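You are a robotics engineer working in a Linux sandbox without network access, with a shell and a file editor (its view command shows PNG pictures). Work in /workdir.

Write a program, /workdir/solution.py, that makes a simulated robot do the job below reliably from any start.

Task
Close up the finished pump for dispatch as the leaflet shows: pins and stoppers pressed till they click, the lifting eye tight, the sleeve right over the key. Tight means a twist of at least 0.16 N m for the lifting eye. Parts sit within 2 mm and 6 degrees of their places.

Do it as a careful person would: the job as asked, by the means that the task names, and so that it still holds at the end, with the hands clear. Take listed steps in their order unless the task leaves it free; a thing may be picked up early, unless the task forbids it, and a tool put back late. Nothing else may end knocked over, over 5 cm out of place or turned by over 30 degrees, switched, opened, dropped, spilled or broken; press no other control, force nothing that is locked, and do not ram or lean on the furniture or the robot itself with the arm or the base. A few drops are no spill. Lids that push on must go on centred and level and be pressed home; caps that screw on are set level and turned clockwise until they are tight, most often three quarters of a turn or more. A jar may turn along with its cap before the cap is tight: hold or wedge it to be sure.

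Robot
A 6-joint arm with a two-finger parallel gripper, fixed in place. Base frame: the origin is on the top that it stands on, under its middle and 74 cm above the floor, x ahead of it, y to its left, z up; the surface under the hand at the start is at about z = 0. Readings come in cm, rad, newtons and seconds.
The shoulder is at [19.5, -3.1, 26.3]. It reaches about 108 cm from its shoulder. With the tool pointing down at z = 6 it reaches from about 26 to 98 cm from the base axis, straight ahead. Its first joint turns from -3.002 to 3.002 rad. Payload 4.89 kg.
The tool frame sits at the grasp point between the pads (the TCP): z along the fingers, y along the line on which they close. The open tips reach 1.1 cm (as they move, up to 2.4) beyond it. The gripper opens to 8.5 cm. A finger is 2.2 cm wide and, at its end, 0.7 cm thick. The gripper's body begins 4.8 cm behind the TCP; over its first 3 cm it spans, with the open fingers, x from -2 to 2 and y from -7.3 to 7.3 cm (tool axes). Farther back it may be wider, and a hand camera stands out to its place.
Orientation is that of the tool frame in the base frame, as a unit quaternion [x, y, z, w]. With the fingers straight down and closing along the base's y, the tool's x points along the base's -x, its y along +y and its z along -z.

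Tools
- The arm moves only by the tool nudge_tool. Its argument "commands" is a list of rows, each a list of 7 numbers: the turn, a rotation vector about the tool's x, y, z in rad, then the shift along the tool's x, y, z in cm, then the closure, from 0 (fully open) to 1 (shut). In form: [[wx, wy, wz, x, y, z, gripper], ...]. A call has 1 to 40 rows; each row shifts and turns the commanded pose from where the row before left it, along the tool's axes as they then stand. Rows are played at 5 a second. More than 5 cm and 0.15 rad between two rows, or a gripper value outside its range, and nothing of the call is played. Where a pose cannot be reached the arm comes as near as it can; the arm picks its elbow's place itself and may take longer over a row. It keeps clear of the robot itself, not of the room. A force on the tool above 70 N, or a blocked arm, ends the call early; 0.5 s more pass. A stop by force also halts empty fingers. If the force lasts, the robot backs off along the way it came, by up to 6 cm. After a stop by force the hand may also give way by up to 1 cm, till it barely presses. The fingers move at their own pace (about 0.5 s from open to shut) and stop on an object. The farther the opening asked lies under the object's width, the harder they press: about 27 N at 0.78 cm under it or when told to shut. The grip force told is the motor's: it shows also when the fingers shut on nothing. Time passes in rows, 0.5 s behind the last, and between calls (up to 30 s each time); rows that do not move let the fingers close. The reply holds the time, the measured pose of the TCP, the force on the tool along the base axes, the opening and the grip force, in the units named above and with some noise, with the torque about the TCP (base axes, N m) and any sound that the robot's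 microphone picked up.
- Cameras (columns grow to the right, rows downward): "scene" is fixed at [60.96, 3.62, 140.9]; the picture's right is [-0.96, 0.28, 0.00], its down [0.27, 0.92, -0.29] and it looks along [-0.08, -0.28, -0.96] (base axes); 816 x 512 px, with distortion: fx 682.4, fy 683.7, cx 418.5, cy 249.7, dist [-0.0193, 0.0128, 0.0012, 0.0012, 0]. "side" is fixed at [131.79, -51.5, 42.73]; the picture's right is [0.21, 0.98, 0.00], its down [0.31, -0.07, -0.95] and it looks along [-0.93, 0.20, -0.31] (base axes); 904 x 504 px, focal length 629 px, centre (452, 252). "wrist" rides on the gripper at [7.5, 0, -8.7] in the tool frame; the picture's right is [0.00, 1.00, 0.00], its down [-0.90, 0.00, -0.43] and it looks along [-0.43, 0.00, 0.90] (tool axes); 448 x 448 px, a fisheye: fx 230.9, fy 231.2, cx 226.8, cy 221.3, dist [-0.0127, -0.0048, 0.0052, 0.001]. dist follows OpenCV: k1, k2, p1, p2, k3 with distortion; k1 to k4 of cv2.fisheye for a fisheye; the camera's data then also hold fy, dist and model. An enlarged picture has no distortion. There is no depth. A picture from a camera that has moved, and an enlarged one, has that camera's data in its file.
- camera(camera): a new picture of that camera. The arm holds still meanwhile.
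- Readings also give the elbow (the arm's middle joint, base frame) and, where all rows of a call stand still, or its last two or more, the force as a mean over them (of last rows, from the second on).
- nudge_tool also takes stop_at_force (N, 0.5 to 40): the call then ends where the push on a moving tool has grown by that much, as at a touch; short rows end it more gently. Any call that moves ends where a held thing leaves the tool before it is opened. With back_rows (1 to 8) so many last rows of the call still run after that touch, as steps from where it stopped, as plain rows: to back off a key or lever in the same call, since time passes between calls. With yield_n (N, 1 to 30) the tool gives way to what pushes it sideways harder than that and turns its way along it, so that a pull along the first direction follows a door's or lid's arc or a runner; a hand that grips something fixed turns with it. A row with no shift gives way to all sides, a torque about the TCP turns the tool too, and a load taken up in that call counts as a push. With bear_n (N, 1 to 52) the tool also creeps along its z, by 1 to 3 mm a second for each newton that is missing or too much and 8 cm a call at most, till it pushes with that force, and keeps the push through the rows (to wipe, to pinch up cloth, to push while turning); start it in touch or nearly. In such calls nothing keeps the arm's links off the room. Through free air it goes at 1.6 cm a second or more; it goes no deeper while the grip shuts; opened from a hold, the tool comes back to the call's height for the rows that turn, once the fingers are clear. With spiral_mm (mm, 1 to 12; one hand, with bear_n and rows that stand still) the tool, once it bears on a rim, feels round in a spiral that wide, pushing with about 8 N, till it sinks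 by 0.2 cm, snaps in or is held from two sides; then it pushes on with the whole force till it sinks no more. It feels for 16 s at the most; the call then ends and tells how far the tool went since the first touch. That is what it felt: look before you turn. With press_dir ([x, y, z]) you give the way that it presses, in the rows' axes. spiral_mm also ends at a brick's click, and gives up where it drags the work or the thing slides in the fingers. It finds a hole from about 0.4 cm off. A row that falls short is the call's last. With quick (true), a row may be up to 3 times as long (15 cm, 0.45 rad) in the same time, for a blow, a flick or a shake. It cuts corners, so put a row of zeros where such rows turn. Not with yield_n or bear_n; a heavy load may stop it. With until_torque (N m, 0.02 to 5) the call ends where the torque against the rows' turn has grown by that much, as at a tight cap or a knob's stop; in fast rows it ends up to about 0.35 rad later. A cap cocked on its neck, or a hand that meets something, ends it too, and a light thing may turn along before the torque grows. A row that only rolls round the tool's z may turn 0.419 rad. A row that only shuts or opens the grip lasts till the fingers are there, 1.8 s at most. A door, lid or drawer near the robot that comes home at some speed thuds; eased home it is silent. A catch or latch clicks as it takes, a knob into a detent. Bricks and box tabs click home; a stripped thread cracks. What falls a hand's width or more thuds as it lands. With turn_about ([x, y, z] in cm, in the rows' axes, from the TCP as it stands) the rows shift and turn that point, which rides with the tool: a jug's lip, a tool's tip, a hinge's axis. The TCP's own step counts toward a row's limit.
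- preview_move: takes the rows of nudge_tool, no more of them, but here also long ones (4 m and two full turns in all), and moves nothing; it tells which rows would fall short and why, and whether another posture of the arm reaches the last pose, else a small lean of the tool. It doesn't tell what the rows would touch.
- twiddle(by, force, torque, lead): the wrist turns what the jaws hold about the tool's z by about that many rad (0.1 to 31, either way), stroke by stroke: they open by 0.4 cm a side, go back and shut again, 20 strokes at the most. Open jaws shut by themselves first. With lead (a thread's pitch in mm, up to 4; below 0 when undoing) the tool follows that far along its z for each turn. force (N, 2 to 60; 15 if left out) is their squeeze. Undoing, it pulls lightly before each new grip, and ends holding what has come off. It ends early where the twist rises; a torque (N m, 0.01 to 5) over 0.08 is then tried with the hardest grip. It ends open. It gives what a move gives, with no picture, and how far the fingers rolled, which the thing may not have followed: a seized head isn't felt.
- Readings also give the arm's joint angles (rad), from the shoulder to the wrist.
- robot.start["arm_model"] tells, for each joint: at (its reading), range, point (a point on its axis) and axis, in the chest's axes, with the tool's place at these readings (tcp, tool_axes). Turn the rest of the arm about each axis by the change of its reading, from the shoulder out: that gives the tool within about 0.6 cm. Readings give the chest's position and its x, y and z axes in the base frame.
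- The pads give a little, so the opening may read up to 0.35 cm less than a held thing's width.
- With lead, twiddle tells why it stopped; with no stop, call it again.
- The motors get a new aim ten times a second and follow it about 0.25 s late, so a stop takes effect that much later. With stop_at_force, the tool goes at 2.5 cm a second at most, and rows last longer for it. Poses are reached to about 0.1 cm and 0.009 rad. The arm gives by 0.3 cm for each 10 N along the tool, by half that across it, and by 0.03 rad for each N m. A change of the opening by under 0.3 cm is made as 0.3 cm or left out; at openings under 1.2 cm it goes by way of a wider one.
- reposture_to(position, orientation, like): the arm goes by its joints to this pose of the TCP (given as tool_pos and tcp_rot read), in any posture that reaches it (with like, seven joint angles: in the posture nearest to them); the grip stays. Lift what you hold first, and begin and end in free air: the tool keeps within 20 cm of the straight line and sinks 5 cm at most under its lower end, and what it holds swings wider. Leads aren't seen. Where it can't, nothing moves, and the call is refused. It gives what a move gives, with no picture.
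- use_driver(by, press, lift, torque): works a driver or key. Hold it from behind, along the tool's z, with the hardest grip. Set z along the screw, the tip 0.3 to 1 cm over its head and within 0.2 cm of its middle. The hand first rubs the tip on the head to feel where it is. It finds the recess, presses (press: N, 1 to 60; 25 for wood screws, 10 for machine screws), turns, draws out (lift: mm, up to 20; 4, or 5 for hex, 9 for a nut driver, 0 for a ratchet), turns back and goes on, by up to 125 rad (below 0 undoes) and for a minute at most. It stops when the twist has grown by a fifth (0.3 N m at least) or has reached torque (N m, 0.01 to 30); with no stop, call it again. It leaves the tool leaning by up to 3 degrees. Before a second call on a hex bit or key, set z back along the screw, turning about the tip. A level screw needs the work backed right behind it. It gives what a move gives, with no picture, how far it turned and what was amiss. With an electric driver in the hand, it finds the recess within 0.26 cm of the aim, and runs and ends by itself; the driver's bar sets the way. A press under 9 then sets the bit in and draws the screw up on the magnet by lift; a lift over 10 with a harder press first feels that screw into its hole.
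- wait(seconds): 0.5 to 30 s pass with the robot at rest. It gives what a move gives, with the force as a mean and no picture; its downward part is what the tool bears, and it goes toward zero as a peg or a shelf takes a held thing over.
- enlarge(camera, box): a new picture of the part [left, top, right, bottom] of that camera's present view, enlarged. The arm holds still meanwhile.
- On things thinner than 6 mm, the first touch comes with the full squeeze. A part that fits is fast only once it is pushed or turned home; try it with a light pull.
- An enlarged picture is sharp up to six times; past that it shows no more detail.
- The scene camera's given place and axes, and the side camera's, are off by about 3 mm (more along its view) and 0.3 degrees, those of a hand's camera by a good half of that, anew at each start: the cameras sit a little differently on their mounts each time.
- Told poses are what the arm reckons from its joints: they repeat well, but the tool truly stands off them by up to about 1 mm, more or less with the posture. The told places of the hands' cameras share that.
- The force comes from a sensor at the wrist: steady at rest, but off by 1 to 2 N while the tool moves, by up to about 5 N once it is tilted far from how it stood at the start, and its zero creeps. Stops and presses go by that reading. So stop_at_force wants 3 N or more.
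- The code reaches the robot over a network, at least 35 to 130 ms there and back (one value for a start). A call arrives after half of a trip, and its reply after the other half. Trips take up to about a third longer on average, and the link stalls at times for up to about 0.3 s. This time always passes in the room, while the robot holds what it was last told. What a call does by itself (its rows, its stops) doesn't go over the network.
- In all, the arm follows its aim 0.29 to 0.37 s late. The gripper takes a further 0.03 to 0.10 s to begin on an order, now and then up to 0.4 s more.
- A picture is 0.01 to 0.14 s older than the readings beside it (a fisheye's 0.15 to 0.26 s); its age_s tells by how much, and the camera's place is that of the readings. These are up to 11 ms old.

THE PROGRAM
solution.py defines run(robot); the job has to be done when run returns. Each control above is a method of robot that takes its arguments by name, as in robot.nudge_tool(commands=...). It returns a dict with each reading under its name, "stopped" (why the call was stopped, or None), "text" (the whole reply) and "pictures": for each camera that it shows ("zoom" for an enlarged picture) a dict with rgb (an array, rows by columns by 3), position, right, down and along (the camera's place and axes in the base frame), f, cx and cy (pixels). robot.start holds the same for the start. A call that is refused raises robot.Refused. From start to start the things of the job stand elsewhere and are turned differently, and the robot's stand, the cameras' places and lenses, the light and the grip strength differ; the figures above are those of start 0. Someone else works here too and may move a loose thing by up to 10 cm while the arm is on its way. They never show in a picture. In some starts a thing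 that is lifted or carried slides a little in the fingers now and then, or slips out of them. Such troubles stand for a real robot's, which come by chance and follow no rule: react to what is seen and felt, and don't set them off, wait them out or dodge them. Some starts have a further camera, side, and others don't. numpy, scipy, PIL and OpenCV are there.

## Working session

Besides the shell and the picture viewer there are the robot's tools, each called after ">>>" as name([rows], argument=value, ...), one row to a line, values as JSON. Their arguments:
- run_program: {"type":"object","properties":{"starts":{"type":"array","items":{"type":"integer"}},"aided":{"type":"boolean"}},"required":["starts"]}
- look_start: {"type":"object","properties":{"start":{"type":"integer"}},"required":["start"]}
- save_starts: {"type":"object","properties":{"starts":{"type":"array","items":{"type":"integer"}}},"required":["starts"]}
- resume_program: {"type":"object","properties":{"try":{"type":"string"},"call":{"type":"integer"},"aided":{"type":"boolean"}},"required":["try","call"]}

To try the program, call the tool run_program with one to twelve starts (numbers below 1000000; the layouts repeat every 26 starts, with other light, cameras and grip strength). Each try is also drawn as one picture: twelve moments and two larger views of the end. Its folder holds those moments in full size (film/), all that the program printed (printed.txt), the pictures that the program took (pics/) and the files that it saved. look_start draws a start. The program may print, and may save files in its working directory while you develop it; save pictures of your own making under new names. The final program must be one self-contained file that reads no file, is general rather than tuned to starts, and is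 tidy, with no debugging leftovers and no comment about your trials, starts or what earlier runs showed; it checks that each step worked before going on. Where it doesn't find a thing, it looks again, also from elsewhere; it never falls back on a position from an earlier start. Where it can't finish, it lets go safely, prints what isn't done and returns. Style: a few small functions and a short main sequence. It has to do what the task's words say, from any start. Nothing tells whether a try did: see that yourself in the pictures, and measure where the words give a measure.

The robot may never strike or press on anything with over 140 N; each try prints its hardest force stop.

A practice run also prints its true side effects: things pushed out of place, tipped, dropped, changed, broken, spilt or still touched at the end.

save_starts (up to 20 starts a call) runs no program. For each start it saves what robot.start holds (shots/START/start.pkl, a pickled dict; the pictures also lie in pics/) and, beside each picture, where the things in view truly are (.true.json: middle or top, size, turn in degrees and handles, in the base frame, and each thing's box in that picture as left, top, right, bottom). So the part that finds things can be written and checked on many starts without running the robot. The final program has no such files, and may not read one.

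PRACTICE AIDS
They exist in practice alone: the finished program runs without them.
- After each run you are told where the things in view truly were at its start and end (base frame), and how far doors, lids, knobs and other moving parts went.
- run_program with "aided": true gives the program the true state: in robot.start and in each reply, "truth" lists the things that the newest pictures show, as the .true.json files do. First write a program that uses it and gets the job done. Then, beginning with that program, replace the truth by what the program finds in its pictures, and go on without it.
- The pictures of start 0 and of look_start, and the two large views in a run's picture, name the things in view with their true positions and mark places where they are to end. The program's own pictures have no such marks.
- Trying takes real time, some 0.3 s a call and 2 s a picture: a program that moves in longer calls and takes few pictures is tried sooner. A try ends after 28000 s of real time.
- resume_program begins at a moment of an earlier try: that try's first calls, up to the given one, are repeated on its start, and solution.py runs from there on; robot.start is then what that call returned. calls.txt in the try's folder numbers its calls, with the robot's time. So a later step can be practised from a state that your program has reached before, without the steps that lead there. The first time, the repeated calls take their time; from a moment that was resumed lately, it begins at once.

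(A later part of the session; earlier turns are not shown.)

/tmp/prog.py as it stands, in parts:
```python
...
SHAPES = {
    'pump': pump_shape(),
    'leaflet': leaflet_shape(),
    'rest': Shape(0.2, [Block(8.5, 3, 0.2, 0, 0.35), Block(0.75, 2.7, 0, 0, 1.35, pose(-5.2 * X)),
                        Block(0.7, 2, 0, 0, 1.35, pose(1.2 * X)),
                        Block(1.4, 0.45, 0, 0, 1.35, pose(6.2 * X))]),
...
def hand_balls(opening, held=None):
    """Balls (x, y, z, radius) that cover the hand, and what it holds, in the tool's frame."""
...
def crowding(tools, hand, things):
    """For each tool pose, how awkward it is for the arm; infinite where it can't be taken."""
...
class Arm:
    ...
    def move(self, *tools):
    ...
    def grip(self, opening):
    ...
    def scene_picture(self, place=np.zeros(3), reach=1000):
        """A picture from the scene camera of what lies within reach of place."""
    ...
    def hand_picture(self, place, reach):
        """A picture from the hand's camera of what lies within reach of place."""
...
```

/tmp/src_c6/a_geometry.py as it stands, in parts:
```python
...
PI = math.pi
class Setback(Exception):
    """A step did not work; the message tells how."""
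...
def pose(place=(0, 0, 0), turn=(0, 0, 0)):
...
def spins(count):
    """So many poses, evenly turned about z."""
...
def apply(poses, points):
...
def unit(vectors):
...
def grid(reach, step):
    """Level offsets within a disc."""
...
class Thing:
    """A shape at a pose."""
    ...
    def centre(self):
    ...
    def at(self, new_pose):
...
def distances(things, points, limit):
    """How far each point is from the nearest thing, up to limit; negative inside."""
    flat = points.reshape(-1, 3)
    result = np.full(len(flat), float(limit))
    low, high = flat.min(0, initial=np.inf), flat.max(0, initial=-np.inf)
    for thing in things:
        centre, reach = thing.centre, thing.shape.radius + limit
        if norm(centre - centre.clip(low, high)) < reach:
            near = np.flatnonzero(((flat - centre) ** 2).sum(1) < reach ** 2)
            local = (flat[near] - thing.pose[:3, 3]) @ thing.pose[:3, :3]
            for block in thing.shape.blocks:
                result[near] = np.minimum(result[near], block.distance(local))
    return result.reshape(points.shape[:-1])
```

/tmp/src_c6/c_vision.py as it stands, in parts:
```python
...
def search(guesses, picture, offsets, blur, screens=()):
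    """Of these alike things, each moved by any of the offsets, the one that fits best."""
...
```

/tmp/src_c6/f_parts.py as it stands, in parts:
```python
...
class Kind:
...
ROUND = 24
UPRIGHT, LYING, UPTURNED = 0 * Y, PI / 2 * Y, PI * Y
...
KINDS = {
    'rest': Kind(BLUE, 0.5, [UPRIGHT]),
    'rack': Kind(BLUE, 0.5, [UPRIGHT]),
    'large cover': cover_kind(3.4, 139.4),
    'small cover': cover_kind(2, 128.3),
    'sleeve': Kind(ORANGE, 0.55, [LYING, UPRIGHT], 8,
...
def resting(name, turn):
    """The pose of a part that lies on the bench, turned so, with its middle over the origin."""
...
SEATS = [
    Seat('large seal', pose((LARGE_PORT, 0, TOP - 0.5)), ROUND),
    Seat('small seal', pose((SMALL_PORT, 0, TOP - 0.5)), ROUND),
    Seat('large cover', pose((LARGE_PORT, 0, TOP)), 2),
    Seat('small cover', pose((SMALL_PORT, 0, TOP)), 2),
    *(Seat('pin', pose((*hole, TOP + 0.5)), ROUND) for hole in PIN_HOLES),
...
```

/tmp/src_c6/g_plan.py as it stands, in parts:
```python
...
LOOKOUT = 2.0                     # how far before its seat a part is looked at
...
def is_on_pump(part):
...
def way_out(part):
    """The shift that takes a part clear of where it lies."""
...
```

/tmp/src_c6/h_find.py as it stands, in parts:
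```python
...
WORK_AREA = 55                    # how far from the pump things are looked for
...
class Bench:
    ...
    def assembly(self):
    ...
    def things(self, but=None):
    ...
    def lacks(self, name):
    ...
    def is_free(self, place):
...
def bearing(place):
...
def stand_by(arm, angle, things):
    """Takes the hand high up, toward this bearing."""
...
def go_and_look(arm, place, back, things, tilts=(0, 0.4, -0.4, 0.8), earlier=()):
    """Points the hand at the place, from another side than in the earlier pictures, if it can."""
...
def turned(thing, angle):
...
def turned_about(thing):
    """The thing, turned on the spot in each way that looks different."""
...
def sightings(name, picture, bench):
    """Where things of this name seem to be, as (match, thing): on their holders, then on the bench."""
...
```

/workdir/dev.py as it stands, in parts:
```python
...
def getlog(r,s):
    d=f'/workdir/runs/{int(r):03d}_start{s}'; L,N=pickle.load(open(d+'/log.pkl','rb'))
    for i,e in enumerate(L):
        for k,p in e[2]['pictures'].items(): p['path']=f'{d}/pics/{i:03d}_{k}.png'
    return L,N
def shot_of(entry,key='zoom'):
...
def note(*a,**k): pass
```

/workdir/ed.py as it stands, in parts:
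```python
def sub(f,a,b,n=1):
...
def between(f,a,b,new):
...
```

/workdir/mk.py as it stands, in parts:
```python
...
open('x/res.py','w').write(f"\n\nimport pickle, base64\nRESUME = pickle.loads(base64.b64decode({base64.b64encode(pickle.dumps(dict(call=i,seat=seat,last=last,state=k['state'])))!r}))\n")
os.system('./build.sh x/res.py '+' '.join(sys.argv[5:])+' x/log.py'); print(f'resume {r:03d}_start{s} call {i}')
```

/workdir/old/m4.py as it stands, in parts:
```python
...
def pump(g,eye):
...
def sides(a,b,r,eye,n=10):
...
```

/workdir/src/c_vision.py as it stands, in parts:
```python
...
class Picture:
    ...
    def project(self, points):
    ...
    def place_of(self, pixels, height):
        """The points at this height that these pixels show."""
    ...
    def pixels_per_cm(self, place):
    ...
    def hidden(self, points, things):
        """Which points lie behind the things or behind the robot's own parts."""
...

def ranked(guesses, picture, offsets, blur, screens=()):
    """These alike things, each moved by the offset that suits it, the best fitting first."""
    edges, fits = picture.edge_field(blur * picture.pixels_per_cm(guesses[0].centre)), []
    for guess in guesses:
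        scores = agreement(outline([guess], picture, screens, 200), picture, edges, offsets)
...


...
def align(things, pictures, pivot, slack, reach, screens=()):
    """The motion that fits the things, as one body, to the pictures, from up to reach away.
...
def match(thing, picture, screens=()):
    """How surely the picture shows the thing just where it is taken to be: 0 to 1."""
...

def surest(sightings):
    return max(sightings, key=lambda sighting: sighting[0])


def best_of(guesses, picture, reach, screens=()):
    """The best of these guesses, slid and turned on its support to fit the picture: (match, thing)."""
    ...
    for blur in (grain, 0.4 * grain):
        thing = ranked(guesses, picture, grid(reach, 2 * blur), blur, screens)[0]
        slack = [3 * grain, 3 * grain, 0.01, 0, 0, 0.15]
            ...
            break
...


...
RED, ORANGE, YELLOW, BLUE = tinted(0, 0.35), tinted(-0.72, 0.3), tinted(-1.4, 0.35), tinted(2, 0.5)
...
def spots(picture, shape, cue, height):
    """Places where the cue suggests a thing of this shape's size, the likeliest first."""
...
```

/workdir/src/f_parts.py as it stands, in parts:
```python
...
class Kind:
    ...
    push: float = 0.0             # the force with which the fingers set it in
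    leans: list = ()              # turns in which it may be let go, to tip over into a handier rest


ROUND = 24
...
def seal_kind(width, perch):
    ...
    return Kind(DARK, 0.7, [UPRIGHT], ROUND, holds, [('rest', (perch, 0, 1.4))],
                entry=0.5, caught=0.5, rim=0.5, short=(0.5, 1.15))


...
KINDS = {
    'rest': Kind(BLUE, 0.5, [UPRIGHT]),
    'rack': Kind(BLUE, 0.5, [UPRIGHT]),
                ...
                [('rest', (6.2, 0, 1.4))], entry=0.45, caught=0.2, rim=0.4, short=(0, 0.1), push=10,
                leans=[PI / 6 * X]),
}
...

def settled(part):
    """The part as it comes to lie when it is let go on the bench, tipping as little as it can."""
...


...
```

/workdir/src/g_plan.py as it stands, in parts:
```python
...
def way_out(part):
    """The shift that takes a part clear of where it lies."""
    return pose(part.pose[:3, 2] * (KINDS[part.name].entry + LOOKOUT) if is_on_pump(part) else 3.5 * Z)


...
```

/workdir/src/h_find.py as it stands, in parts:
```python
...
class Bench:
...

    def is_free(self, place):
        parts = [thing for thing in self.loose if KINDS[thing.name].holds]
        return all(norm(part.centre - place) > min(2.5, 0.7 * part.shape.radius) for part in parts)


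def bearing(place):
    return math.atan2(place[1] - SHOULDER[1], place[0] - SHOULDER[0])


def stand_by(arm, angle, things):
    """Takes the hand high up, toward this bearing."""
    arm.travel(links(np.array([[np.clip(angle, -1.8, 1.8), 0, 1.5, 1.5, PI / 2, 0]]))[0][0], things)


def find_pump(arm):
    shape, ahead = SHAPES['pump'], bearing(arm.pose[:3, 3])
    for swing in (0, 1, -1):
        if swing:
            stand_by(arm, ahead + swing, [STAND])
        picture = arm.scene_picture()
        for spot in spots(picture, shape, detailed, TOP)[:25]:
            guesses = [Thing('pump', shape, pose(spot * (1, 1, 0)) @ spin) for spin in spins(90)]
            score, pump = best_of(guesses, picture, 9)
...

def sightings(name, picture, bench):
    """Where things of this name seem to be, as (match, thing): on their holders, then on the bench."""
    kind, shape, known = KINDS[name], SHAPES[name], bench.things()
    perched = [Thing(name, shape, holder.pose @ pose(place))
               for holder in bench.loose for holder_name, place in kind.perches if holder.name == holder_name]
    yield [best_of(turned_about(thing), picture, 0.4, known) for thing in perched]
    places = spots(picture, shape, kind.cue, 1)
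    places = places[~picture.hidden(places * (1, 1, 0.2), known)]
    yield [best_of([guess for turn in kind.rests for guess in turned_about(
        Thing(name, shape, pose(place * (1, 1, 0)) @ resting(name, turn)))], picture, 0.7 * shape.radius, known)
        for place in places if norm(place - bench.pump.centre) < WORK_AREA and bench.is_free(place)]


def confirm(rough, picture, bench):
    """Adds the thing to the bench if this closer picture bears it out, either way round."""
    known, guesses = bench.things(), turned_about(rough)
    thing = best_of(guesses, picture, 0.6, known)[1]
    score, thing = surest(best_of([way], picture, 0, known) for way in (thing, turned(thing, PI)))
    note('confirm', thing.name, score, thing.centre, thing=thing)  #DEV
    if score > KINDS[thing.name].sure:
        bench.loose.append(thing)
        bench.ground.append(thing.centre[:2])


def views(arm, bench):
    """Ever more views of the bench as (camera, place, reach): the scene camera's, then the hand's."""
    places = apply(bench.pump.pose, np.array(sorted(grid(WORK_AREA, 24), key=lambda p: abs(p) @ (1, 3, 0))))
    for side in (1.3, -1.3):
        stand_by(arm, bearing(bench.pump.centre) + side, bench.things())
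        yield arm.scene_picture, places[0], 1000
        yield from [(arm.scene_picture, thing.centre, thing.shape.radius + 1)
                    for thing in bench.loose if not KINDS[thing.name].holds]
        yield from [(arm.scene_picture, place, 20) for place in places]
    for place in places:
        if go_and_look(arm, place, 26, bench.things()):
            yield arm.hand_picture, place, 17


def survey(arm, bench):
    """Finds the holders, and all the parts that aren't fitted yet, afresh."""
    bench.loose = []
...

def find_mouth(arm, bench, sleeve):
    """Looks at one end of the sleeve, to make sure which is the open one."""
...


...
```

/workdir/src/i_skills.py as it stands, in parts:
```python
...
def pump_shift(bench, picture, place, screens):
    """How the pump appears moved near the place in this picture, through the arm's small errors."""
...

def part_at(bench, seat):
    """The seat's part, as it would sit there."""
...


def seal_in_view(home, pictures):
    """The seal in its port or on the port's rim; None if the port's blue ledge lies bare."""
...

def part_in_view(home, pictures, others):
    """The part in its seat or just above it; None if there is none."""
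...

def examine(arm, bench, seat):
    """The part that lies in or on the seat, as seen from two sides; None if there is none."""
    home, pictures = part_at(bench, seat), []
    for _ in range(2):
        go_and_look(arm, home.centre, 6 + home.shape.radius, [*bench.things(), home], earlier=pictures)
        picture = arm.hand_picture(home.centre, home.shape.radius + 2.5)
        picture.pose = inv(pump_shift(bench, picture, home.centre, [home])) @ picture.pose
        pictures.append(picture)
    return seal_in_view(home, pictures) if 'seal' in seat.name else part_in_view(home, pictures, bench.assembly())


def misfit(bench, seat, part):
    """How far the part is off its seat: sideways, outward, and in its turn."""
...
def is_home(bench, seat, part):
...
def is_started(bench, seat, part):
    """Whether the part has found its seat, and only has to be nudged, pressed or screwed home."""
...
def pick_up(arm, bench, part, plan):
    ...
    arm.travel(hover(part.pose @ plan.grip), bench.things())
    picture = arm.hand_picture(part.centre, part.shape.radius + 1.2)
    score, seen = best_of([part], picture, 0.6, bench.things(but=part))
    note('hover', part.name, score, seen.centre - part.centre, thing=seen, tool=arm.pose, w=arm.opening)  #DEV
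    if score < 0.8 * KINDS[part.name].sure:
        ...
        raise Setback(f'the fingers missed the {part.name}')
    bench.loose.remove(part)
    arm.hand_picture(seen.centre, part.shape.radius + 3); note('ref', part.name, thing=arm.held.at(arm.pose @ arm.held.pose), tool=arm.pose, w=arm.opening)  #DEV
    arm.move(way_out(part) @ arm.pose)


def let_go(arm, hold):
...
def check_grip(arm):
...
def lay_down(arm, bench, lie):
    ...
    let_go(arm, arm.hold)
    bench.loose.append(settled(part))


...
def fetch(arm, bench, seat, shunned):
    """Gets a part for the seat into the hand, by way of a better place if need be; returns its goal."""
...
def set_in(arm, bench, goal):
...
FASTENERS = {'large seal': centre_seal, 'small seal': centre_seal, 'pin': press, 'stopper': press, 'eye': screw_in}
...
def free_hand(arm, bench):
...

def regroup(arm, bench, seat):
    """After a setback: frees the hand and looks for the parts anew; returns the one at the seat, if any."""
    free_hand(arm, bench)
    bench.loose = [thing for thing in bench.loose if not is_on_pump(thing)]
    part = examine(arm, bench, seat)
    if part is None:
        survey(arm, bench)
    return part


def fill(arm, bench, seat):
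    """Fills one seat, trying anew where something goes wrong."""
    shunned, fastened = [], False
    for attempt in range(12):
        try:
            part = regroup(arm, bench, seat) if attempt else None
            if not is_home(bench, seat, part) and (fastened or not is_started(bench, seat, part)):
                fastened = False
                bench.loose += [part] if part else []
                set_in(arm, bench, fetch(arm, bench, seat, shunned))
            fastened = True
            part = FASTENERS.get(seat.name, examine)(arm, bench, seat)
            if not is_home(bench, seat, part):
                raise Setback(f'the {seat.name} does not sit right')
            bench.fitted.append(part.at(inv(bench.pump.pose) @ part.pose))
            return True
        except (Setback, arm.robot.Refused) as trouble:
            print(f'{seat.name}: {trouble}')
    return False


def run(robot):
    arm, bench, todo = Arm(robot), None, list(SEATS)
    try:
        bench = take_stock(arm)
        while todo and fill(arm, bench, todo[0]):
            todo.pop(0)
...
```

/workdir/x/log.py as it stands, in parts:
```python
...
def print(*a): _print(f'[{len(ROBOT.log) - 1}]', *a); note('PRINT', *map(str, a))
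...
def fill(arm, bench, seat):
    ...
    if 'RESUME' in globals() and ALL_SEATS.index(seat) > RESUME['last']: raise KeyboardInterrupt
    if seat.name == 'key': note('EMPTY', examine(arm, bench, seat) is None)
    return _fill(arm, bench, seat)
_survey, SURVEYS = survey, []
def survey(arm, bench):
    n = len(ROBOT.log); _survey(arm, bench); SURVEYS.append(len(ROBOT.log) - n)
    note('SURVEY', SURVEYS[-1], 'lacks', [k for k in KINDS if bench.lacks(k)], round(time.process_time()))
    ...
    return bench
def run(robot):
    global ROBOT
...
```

```bash
cd /workdir && export OPENBLAS_NUM_THREADS=1 && sed -i 's/def ranked(guesses/def search(guesses/; s/thing = ranked(guesses/thing = search(guesses/' src/c_vision.py && sed -i 's/= ranked(guesses/= search(guesses/' src/i_skills.py && python - <<'E'
from ed import *
sub('a_geometry.py','''    return result.reshape(points.shape[:-1])
''','''    return result.reshape(points.shape[:-1])


def first_hit(start, end, things):
    """Where the line from start to end first meets one of the things; its end if it meets none."""
    points = np.linspace(start, end, 200)
    return points[[*np.flatnonzero(distances(things, points, 1) < 0), -1][0]]
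''')
sub('c_vision.py','''def surest(sightings):''','''def agreed(thing, pictures, slack, reach, screens):
    """The thing, aligned with all the pictures at once: (mean match, thing)."""
    thing = thing.at(align([thing], pictures, pose(thing.centre), slack, reach, screens) @ thing.pose)
    return np.mean([match(thing, picture, screens) for picture in pictures]), thing


def surest(sightings):''')
sub('f_parts.py','''    leans: list = ()              # turns in which it may be let go, to tip over into a handier rest
''','''    leans: list = ()              # turns in which it may be let go, to tip over into a handier rest
    tip: float = 180              # degrees by which it can be tipped before its looks repeat
''')
sub('f_parts.py','''entry=0.5, caught=0.5, rim=0.5, short=(0.5, 1.15))''','''entry=0.5, caught=0.5, rim=0.5, short=(0.5, 1.15), tip=90)''')
sub('f_parts.py','''Kind(BLUE, 0.5, [UPRIGHT]),''','''Kind(BLUE, 0.5, [UPRIGHT], tip=0),''',0)
sub('f_parts.py','''leans=[PI / 6 * X]),''','''leans=[PI / 6 * X], tip=90),''')
sub('f_parts.py','''def settled(part):''','''def attitudes(name):
    """Poses about a thing's middle, some 15 degrees apart, in every way that looks different."""
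    kind = KINDS[name]
    return [swing @ pose(turn=tip * Y) @ spin @ pose(-SHAPES[name].centre)
            for tip in np.radians(np.arange(0, kind.tip + 1, 15))
            for swing in spins(max(1, round(ROUND * math.sin(tip)))) for spin in spins(ROUND)[:ROUND // kind.fold]]


def settled(part):''')
sub('g_plan.py','''    return pose(part.pose[:3, 2] * (KINDS[part.name].entry + LOOKOUT) if is_on_pump(part) else 3.5 * Z)''',
'''    on_shaft = part.name == 'sleeve' and is_on_pump(part)
    return pose(part.pose[:3, 2] * (KINDS[part.name].entry + LOOKOUT) if on_shaft else 3.5 * Z)''')
between('h_find.py','    def is_free(self, place):','def bearing','''    def is_free(self, place):
        """Whether a part at this place is neither one already known, nor a seat's look-alike."""
        parts = [thing for thing in self.loose if KINDS[thing.name].holds]
        return (all(norm(part.centre - place) > min(2.5, 0.7 * part.shape.radius) for part in parts)
                and all(norm(self.part_at(seat).centre - place) > 0.7 for seat in SEATS))

    def part_at(self, seat):
        """The seat's part, as it would sit there."""
        return Thing(seat.name, SHAPES[seat.name], self.pump.pose @ seat.pose)

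    def perched(self, name):
        """Parts of this name, as they would stand on their holders."""
        return [Thing(name, SHAPES[name], holder.pose @ pose(place))
                for holder in self.loose for on, place in KINDS[name].perches if holder.name == on]

    def add(self, thing):
        self.loose.append(thing)
        if not is_on_pump(thing):
            self.ground.append(thing.centre[:2])


''')
between('i_skills.py','def part_at(bench, seat):','def seal_in_view','')
sub('i_skills.py','part_at(bench, seat)','bench.part_at(seat)',0)
between('h_find.py','def sightings(','def find_mouth','''def sightings(name, picture, bench):
    """Where things of this name seem to be, as (match, thing): on their holders, then on the bench."""
    kind, shape, known = KINDS[name], SHAPES[name], bench.things()
    yield [best_of(turned_about(thing), picture, 0.4, known) for thing in bench.perched(name)]
    places = spots(picture, shape, kind.cue, 1)
    places = places[~picture.hidden(places * (1, 1, 0.2), known)]
    lying = [Thing(name, shape, pose(place * (1, 1, 0)) @ resting(name, kind.rests[0])) for place in places
             if norm(place - bench.pump.centre) < WORK_AREA and bench.is_free(place)]
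    yield [best_of(turned_about(thing), picture, 0.7 * shape.radius, known) for thing in lying]


def confirm(rough, arm, bench):
    """Adds the thing to the bench if a closer picture bears it out, either way round."""
    picture, known = arm.scene_picture(rough.centre, rough.shape.radius + 1), bench.things()
    thing = best_of(turned_about(rough), picture, 0.6, known)[1]
    score, thing = surest(best_of([way], picture, 0, known) for way in (thing, turned(thing, PI)))
    note('confirm', thing.name, score, thing.centre, thing=thing)  #DEV
    if score > KINDS[thing.name].sure:
        bench.add(thing)


def scene_views(arm, bench):
    """Ever more of the scene camera's pictures of the bench, as (picture, place)."""
    places = apply(bench.pump.pose, np.array(sorted(grid(WORK_AREA, 24), key=lambda p: abs(p) @ (1, 3, 0))))
    for side in (1.3, -1.3):
        stand_by(arm, bearing(bench.pump.centre) + side, bench.things())
        yield arm.scene_picture(), places[0]
        for holder in [thing for thing in bench.loose if not KINDS[thing.name].holds]:
            yield arm.scene_picture(holder.centre, holder.shape.radius + 1), holder.centre
        for place in places:
            yield arm.scene_picture(place, 20), place


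def scan(arm, bench):
    """Finds the things that are lacking, if they lie in their usual way and in the scene camera's sight."""
    views = scene_views(arm, bench)
    while any(map(bench.lacks, KINDS)) and (view := next(views, None)):
        picture, place = view
        for name in KINDS:
            sharp = SHAPES[name].grain * picture.pixels_per_cm(place) > 0.6
            batches = sightings(name, picture, bench)
            while sharp and bench.lacks(name) and (batch := next(batches, None)) is not None:
                for score, rough in sorted(batch, key=lambda sighting: -sighting[0]):
                    if score > 0.75 * KINDS[name].sure and bench.lacks(name) and bench.is_free(rough.centre):
                        confirm(rough, arm, bench)


def two_views(arm, place, radius, things):
    """Close pictures of what is within radius of the place, from two sides."""
    pictures = []
    for _ in range(2):
        go_and_look(arm, place, 6 + radius, things, earlier=pictures)
        pictures.append(arm.hand_picture(place, radius + 2.5))
    return pictures


def fit_anyhow(name, place, pictures, bench):
    """The thing near the place in these two pictures, however it is tipped: (match, thing)."""
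    shape, known, fits = SHAPES[name], bench.things(), []
    blur, slack = shape.radius / 10, [0.3, 0.3, 0.3, 0.15, 0.15, 0.15]
    depths = np.outer(np.arange(-2, 3, blur), unit(pictures[0].eye - place))
    guesses = [Thing(name, shape, pose(place) @ way) for way in attitudes(name)]
    for guess in search(guesses, pictures[0], grid(shape.radius, 2 * blur), blur)[:40]:
        rough = agreed(search([guess], pictures[1], depths, blur)[0], pictures, slack, 2 * blur, known)[1]
        fits.append(agreed(rough, pictures, slack, blur, known))
    score, thing = surest(fits)
    for plain in (*bench.perched(name), settled(thing)):
        if norm(plain.centre - thing.centre) < 0.5:
            plain = search(turned_about(plain), pictures[0], grid(0.3, 0.1), shape.grain, known)[0]
            fit = agreed(plain, pictures, [0.3, 0.3, 0.01, 0, 0, 0.15], 2 * blur, known)
            note('plain', score, fit[0])  #DEV
            if fit[0] > score - 0.08:
                return fit
    return score, thing


def locate(arm, bench, name, place):
    """Looks down with the hand's camera for a lacking thing that lies within some 12 cm of the place."""
    shape, known = SHAPES[name], bench.things()
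    if not bench.lacks(name) or not go_and_look(arm, place, 18, known, (0, 0.4, 0.8)):
        return
    picture = arm.hand_picture(place, 12)
    ends = picture.place_of(picture.project(spots(picture, shape, KINDS[name].cue, place[2])), 0)
    leads = [first_hit(picture.eye, end, known) + 0.3 * shape.radius * unit(picture.eye - end) for end in ends]
    note('leads', name, place, np.array(leads), wide=picture.pose, screens=arm.pose, w=arm.opening, bench=vars(bench))  #DEV
    for lead in sorted(filter(bench.is_free, leads), key=lambda lead: norm(lead - place))[:4]:
        pictures = two_views(arm, lead, 1.5 * shape.radius, known)
        score, thing = fit_anyhow(name, lead, pictures, bench)
        for back, p in ((2, pictures[0]), (0, pictures[1])): note('locate', name, score, thing.centre, thing.pose[:3, 2], thing=thing, lead=lead, camera=p.pose, back=back, screens=p.screens[0].pose, w=arm.opening)  #DEV
        if score > KINDS[name].sure and bench.is_free(thing.centre):
            return bench.add(thing)


def survey(arm, bench, near):
    """Finds the holders and parts that are lacking: from above, and else with the hand, from near outward."""
    scan(arm, bench)
    places = apply(bench.pump.pose, grid(WORK_AREA, 17))
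    for place, name in itertools.product(sorted(places, key=lambda place: norm(place - near)), KINDS):
        locate(arm, bench, name, place)


def review(arm, bench, name, place):
    """Keeps what still lies as it did, and looks for the rest: first for this part, near this place."""
    stand_by(arm, bearing(bench.pump.centre) + 1.3, bench.things())
    earlier, bench.loose = bench.loose, []
    for thing in earlier:
        confirm(thing, arm, bench)
    locate(arm, bench, name, place)
    survey(arm, bench, place)


''')
sub('h_find.py','    survey(arm, bench)\n    bench.fixed','    survey(arm, bench, bench.pump.centre)\n    bench.fixed')
between('i_skills.py','def examine(','def misfit','''def examine(arm, bench, seat):
    """The part that lies in or on the seat, as seen from two sides; None if there is none."""
    home = bench.part_at(seat)
    pictures = two_views(arm, home.centre, home.shape.radius, [*bench.things(), home])
    for picture in pictures:
        picture.pose = inv(pump_shift(bench, picture, home.centre, [home])) @ picture.pose
    return seal_in_view(home, pictures) if 'seal' in seat.name else part_in_view(home, pictures, bench.assembly())


''')
sub('i_skills.py','''    picture = arm.hand_picture(part.centre, part.shape.radius + 1.2)
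    score, seen = best_of([part], picture, 0.6, bench.things(but=part))
''','''    bench.loose.remove(part)
    score, seen = best_of([part], arm.hand_picture(part.centre, part.shape.radius + 1.2), 0.6, bench.things())
''')
sub('i_skills.py','''    bench.loose.remove(part)
    arm.hand_picture(seen.centre''','''    arm.hand_picture(seen.centre''')
sub('i_skills.py','''    arm.move(way_out(part) @ arm.pose)
''','''    arm.move(way_out(part) @ arm.pose)
    check_grip(arm)
''')
sub('i_skills.py','''    bench.loose.append(settled(part))
''','''    locate(arm, bench, part.name, part.centre)
''')
between('i_skills.py','def regroup(','def run(','''def regroup(arm, bench, seat):
    """After a setback: frees the hand and looks for the parts anew; returns the one at the seat, if any."""
    place = first_hit(arm.pose[:3, 3], arm.pose[:3, 3] * (1, 1, 0), bench.things())
    free_hand(arm, bench)
    bench.loose = [thing for thing in bench.loose if not is_on_pump(thing)]
    part = examine(arm, bench, seat)
    if part is None:
        review(arm, bench, seat.name, place)
    return part


def fill(arm, bench, seat):
    """Fills one seat, trying anew where something goes wrong; returns whether it is filled."""
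    shunned, fastened = [], False
    for attempt in range(12):
        try:
            part = regroup(arm, bench, seat) if attempt else None
            if part is None and all(thing.name != seat.name for thing in bench.loose):
                print(f'{seat.name}: there is none to be found')
                break
            if not is_home(bench, seat, part) and (fastened or not is_started(bench, seat, part)):
                fastened = False
                bench.loose += [part] if part else []
                set_in(arm, bench, fetch(arm, bench, seat, shunned))
            fastened = True
            part = FASTENERS.get(seat.name, examine)(arm, bench, seat)
            if not is_home(bench, seat, part):
                raise Setback(f'the {seat.name} does not sit right')
            bench.fitted.append(part.at(inv(bench.pump.pose) @ part.pose))
            return True
        except (Setback, arm.robot.Refused) as trouble:
            print(f'{seat.name}: {trouble}')
    return False


''')
sub('x/log.py','''def survey(arm, bench):
    n = len(ROBOT.log); _survey(arm, bench)''','''def survey(arm, bench, near):
    n = len(ROBOT.log); _survey(arm, bench, near)''')
sub('x/log.py',"    if seat.name == 'key': note('EMPTY', examine(arm, bench, seat) is None)\n","")
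E
cat > x/e7.py <<'E'


_pick_up, _dropped, _rng = pick_up, set(), np.random.default_rng()
def pick_up(arm, bench, part, plan):
    _pick_up(arm, bench, part, plan)
    if part.name not in _dropped:
        _dropped.add(part.name); here = arm.pose
        for _ in range(30):
            tool = pose([*_rng.uniform(-2, 2, 2), _rng.uniform(0, 2)]) @ here @ pose(turn=_rng.uniform(-0.6, 0.6, 3))
            if crowding(tool[None], hand_balls(8.5, arm.held), bench.things())[0] < 3: break
        else: tool = here
        arm.move(tool); arm.grip(plan.hold.wide + 1); note('DROP', part.name, arm.pose[:3, 3]); arm.held = None
        raise Setback('test drop')
E
echo "ONLY = [0, 1, 2, 3, 4, 10, 12, 13, 14]" > x/only.py; ./build.sh x/e7.py x/only.py x/log.py; python - <<'E'
from dev import *
for n in KINDS: print(n,len(attitudes(n)),round(SHAPES[n].radius,2))
E
```

```text
1845 solution.py
rest 24 8.98
rack 24 8.58
large cover 2208 5.13
small cover 2208 4.24
sleeve 552 4.15
stopper 184 1.39
eye 2208 2.7
pin 184 1.51
large seal 104 2.41
small seal 104 1.71
key 1248 2.06
```

>>> run_program(starts=[30], aided=true)

```text
start 30: the program ran to its end; ended at 1186 s after 544 calls; force stops 0; side effects: none; picture: runs/026_start30/film.png
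truly, at the start (base frame, cm): large port seal middle [58.8, -41.0, 1.7], turned 124.0 degrees; large port cover middle [66.4, -50.0, 1.5], turned -157.0 degrees; small port seal middle [55.2, -35.7, 1.7], turned 124.0 degrees; small port cover middle [59.6, -67.5, 1.5], turned 47.0 degrees; shaft key middle [52.4, -31.6, 1.9], turned 124.0 degrees; shaft sleeve middle [69.9, -64.8, 2.5], turned -17.0 degrees; push pin middle [28.7, -28.8, 0.7], turned 87.0 degrees; push pin middle [31.7, -15.5, 1.9], turned 135.0 degrees; push pin middle [25.2, -7.1, 0.7], turned 139.0 degrees; push pin middle [31.6, -21.0, 1.9], turned 135.0 degrees; push pin middle [31.7, -26.2, 0.7], turned 42.0 degrees; push pin middle [19.3, -19.8, 0.7], turned 150.0 degrees; dust stopper middle [20.9, -24.0, 1.1], turned -19.0 degrees; dust stopper middle [18.9, -28.2, 1.1], turned -97.0 degrees; lifting eye middle [18.0, -9.7, 0.9], turned -167.0 degrees; leaflet middle [23.2, -60.8, 13.3], turned 132.0 degrees
truly, at the end (base frame, cm): large port seal middle [36.9, -37.7, 12.9], turned 152.0 degrees; large port cover middle [68.1, -48.1, 1.5], turned -156.0 degrees; small port seal middle [45.4, -46.2, 12.9], turned -94.0 degrees; small port cover middle [59.6, -67.5, 1.5], turned 47.0 degrees; shaft key middle [52.4, -31.6, 1.9], turned 124.0 degrees; shaft sleeve middle [69.9, -64.8, 2.5], turned -17.0 degrees; push pin middle [28.7, -28.8, 0.7], turned 87.0 degrees; push pin middle [31.7, -15.5, 1.9], turned 135.0 degrees; push pin middle [25.2, -7.1, 0.7], turned 139.0 degrees; push pin middle [31.6, -21.0, 1.9], turned 135.0 degrees; push pin middle [31.7, -26.2, 0.7], turned 42.0 degrees; push pin middle [19.3, -19.8, 0.7], turned 150.0 degrees; dust stopper middle [20.9,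 -24.0, 1.1], turned -19.0 degrees; dust stopper middle [18.9, -28.2, 1.1], turned -97.0 degrees; lifting eye middle [18.0, -9.7, 0.9], turned -167.0 degrees
[52] large seal: test drop
[110] small seal: test drop
[171] large cover: test drop
[205] large cover: the fingers missed the large cover
[239] large cover: the fingers missed the large cover
[273] large cover: the fingers missed the large cover
[307] large cover: the fingers missed the large cover
[341] large cover: the fingers missed the large cover
[374] large cover: the fingers missed the large cover
[408] large cover: the fingers missed the large cover
[441] large cover: the fingers missed the large cover
[475] large cover: the fingers missed the large cover
[509] large cover: the fingers missed the large cover
[543] large cover: the fingers missed the large cover
[544] Not fitted: large cover, small cover, pin, stopper, eye, key, sleeve
calls 545 cpu 577
```

```bash
cd /workdir && export OPENBLAS_NUM_THREADS=1 && grep -v confirm runs/026_start30/notes.txt | cut -c1-220 | sed -n 1,90p; python vw.py 26 30 'locate' 6 300
```

```text
[3] leaflet 0.67 [ 22.68 -61.     0.  ]
[15] pump [ 41.96 -42.71  -0.  ] [0.12 0.11 0.26]
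[42] SURVEY 27 lacks [] 50
[42] STATE 0 large seal 50
[42] PLAN large seal 1.02 True [ 58.73 -41.04   1.64] width 4.8 tilts [0. 0.]
[45] hover large seal 0.92 [-0.01  0.02 -0.  ]
[48] gripped 3.2 1.7 4.8 [ 0.02 -0.01  0.03] True
[49] ref large seal
[52] DROP large seal [ 58.81 -42.08   8.56]
[52] PRINT large seal: test drop
[56] examine large seal 0.02 0.20840168
[56] examine large seal 0.02 0.20840168
[75] leads large seal [ 58.81 -42.08   0.34] [[ 46.42 -41.35  10.17]
 [ 48.4  -42.76   9.67]
 [ 47.21 -41.78   9.79]
 [ 72.31 -44.35   0.57]
 [ 65.17 -22.37   0.51]
 [ 79.21 -46.69   0.5 ]
 [ 49.21 -43.67   9.82]
 [ 75.52 -47.07   0.54]
 [ 62.34 -46.96   1.87]
 [ 56.03 -42.2    0.98]
 [ 54.78 -36.86   2.02]
 [ 63.55 -25.63   0.54]
 [ 56.52 -44.31   0.71]
 [ 51.85 -32.16   1.84]
 [ 62.75 -29.18   0.58]
 [ 65.   -49.65   2.64]
 [ 62.99 -49.33   0.66]
 [ 64.78 -45.59   0.65]
 [ 54.1  -34.95   2.4 ]
 [ 49.63 -46.44  11.43]
 [ 63.86 -51.32   0.65]
 [ 53.25 -52.09   7.65]
 [ 64.33 -53.05   1.43]
 [ 58.76 -44.14   0.97]
 [ 50.23 -45.89  10.76]
 [ 77.2  -49.23   0.52]
 [ 56.24 -35.31   2.4 ]
 [ 76.07 -44.36   0.53]
 [ 46.48 -39.88   7.76]]
[79] locate large seal 0.93 [ 57.62 -43.04   1.29] [ 0.02 -0.26  0.97]
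[79] locate large seal 0.93 [ 57.62 -43.04   1.29] [ 0.02 -0.26  0.97]
[79] SURVEY 0 lacks [] 62
[79] PLAN large seal 2.95 True [ 57.62 -43.04   1.29] width 4.8 tilts [30. 45.]
[83] hover large seal 0.97 [-0.02  0.04  0.  ]
[86] gripped 3.2 2.0 4.8 [0.   0.05 0.01] True
[87] ref large seal
[91] hand large seal 0.85 [-0.09  0.06 -0.01] [ 0.   -0.   -0.01] slid 0.88 [-0.96  0.07 -0.  ] [-0.    0.58 -0.02] 1.7
[91] pump [-0.02 -0.   -0.01]
[94] in [-0.02  0.02  1.04] 1.04 [-0.7  0.7  1.1] False 0 1.4
[94] in [-0.02  0.02  1.04] 1.04 [-0.7  0.7  1.1] False 0 1.4
[100] examine large seal 0.02 0.004667759
[100] examine large seal 0.02 0.004667759
[100] STATE 1 small seal 63
[100] PLAN small seal 1.75 True [ 55.06 -35.72   1.64] width 3.4 tilts [30. 30.]
[103] hover small seal 0.95 [0.01 0.1  0.  ]
[106] gripped 2.27 3.2 3.4 [ 0.02 -0.04 -0.06] True
[107] ref small seal
[110] DROP small seal [ 55.47 -36.79   7.75]
[110] PRINT small seal: test drop
[114] examine small seal 0.02 0.205122
[114] examine small seal 0.02 0.205122
[132] leads small seal [ 55.47 -36.79   0.31] [[ 50.29 -45.7   10.34]
 [ 51.08 -44.86   8.62]
 [ 63.07 -18.53   0.36]
 [ 74.95 -39.44   0.36]
 [ 66.92 -38.42   0.42]
 [ 49.37 -46.57  11.4 ]
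 [ 50.   -46.15  10.87]
 [ 59.61 -38.     0.74]
 [ 61.43 -20.63   0.38]
 [ 72.3  -39.76   0.38]
 [ 50.89 -45.33   9.95]
 [ 58.46 -36.77   0.74]
 [ 62.43 -46.51   1.37]
 [ 52.91 -30.     0.74]
 [ 60.11 -25.93   0.42]
 [ 60.43 -36.38   0.46]
 [ 64.35 -45.71   0.43]
 [ 51.76 -32.03   2.22]
 [ 69.71 -39.88   0.4 ]
 [ 60.3  -22.8    0.4 ]
 [ 62.24 -47.98   1.37]
 [ 51.64 -44.64   5.69]
 [ 56.69 -41.34   0.76]
 [ 58.93 -39.52   0.74]
 [ 43.75 -37.58   8.75]
 [ 59.24 -35.11   0.47]
 [ 73.65 -37.16   0.37][ WARN:0@0.592] global loadsave.cpp:275 findDecoder imread_('/workdir/runs/026_start30/pics/003_zoom.png'): can't open/read file: check file path/integrity
Traceback (most recent call last):
  File "/workdir/vw.py", line 19, in <module>
    for i,a,k,p in pictures(sys.argv[1],s):
                   ~~~~~~~~^^^^^^^^^^^^^^^
  File "/workdir/vw.py", line 13, in pictures
    sh=shot_of(L[i]); wrist=L[i][1]['camera']=='wrist'
  File "/workdir/dev.py", line 35, in shot_of
    s=dict(entry[2]['pictures'][key]); s['rgb']=cv2.imdecode(s.pop('png'),1) if 'png' in s else cv2.imread(s['path'])[...,::-1].copy(); return s
                                                                                                ~~~~~~~~~~~~~~~~~~~~~^^^^^^^^^^
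TypeError: 'NoneType' object is not subscriptable
```

View /workdir/v/a.png

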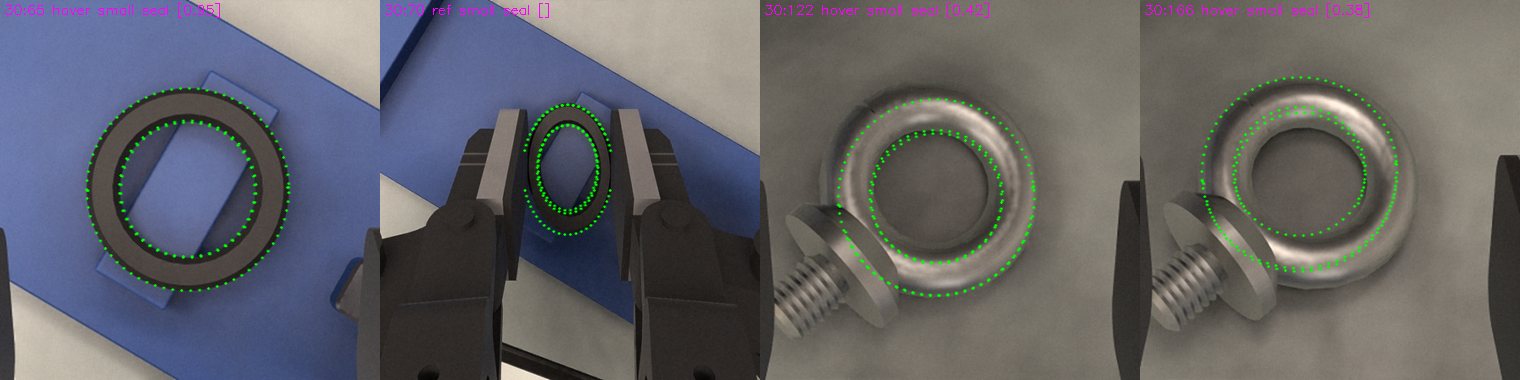

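```bash
cd /workdir && export OPENBLAS_NUM_THREADS=1 && python - <<'E'
from ed import *
sub('./dev.py',"""    for i,e in enumerate(L):
        for k,p in e[2]['pictures'].items(): p['path']=f'{d}/pics/{i:03d}_{k}.png'
""","""    files=iter(sorted(glob.glob(d+'/pics/*_zoom.png'),key=lambda f:int(f.split('/')[-1].split('_')[0])))
    for i,e in enumerate(L):
        for k,p in e[2]['pictures'].items(): p['path']=next(files,None) if k=='zoom' else f'{d}/pics/000_{k}.png'
""")
sub('h_find.py',"note('leads', name, place, np.array(leads), wide=","note('leads', name, place, len(leads), leads=leads, wide=")
E
grep -v confirm runs/026_start30/notes.txt | grep '^\[' | cut -c1-220 | sed -n 28,75p; python vw.py 26 30 'locate' 6 300
```

```text
[100] PLAN small seal 1.75 True [ 55.06 -35.72   1.64] width 3.4 tilts [30. 30.]
[103] hover small seal 0.95 [0.01 0.1  0.  ]
[106] gripped 2.27 3.2 3.4 [ 0.02 -0.04 -0.06] True
[107] ref small seal
[110] DROP small seal [ 55.47 -36.79   7.75]
[110] PRINT small seal: test drop
[114] examine small seal 0.02 0.205122
[114] examine small seal 0.02 0.205122
[132] leads small seal [ 55.47 -36.79   0.31] [[ 50.29 -45.7   10.34]
[136] locate small seal 0.33 [ 53.87 -35.23   2.08] [ 0.55 -0.81  0.22]
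[136] locate small seal 0.33 [ 53.87 -35.23   2.08] [ 0.55 -0.81  0.22]
[140] locate small seal 0.92 [ 59.51 -36.77   0.72] [0.26 0.19 0.95]
[140] locate small seal 0.92 [ 59.51 -36.77   0.72] [0.26 0.19 0.95]
[140] SURVEY 0 lacks [] 77
[140] PLAN small seal 9.71 True [ 59.51 -36.77   0.72] width 3.4 tilts [15. 34.]
[143] hover small seal 0.96 [-0.01 -0.02  0.  ]
[147] gripped 2.45 2.7 3.4 [-0.01  0.11 -0.03] True
[148] ref small seal
[151] hand small seal 0.88 [0.23 0.06 0.01] [-0.    0.01 -0.  ] slid 0.87 [0.06 0.06 0.29] [-0.    0.03 -0.  ] 2.1
[151] pump [0.   0.02 0.01]
[154] in [-0.01  0.06  0.72] 0.73 [1.3 0.5 2.3] False 0 2.4
[154] in [-0.01  0.06  0.72] 0.73 [1.3 0.5 2.3] False 0 2.4
[160] examine small seal 0.02 0.0042846203
[160] examine small seal 0.02 0.0042846203
[160] STATE 2 large cover 78
[160] PLAN large cover 0.27 True [ 66.3  -50.01   1.45] width 2 tilts [0. 0.]
[163] hover large cover 0.96 [0.03 0.07 0.  ]
[167] gripped 1.91 32.1 2 [-0.07 -0.06 -0.01] True
[168] ref large cover
[171] DROP large cover [ 67.24 -48.44   7.64]
[171] PRINT large cover: test drop
[175] examine large cover 0.34 0.71 [0.28 0.34 0.25] [0.29 0.09 0.44] [0.   0.02 0.  ]
[175] examine large cover 0.34 -0.03 [0.28 0.34 0.25] [0.29 0.09 0.44] [0.   0.02 0.  ]
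[192] leads large cover [ 67.24 -48.44   0.  ] [[ 67.94 -48.19   1.46]
[196] locate large cover 0.97 [ 68.07 -48.09   0.72] [-0.01  0.   -1.  ]
[196] locate large cover 0.97 [ 68.07 -48.09   0.72] [-0.01  0.   -1.  ]
[196] SURVEY 0 lacks [] 94
[196] PLAN large cover 33.91 False [ 68.07 -48.09   0.72] width 3.4 tilts [ 0. 41.]
[199] hover large cover 0.97 [-0.04 -0.01 -0.  ]
[203] gripped 2.59 0.0 3.4 [-0.05  0.02 -0.08] True
[205] PRINT large cover: the fingers missed the large cover
[209] examine large cover 0.32 0.67 [0.31 0.32 0.28] [0.12 0.26 0.36] [ 0.03  0.01 -0.  ]
[209] examine large cover 0.32 -0.03 [0.31 0.32 0.28] [0.12 0.26 0.36] [ 0.03  0.01 -0.  ]
[226] leads large cover [ 68.13 -48.14   0.  ] [[ 67.93 -48.44   1.48]
[230] locate large cover 0.97 [ 68.07 -48.08   0.68] [-0.01  0.   -1.  ]
[230] locate large cover 0.97 [ 68.07 -48.08   0.68] [-0.01  0.   -1.  ]
[230] SURVEY 0 lacks [] 140
[230] PLAN large cover 35.15 False [ 68.07 -48.08   0.68] width 3.4 tilts [38.  3.]
```

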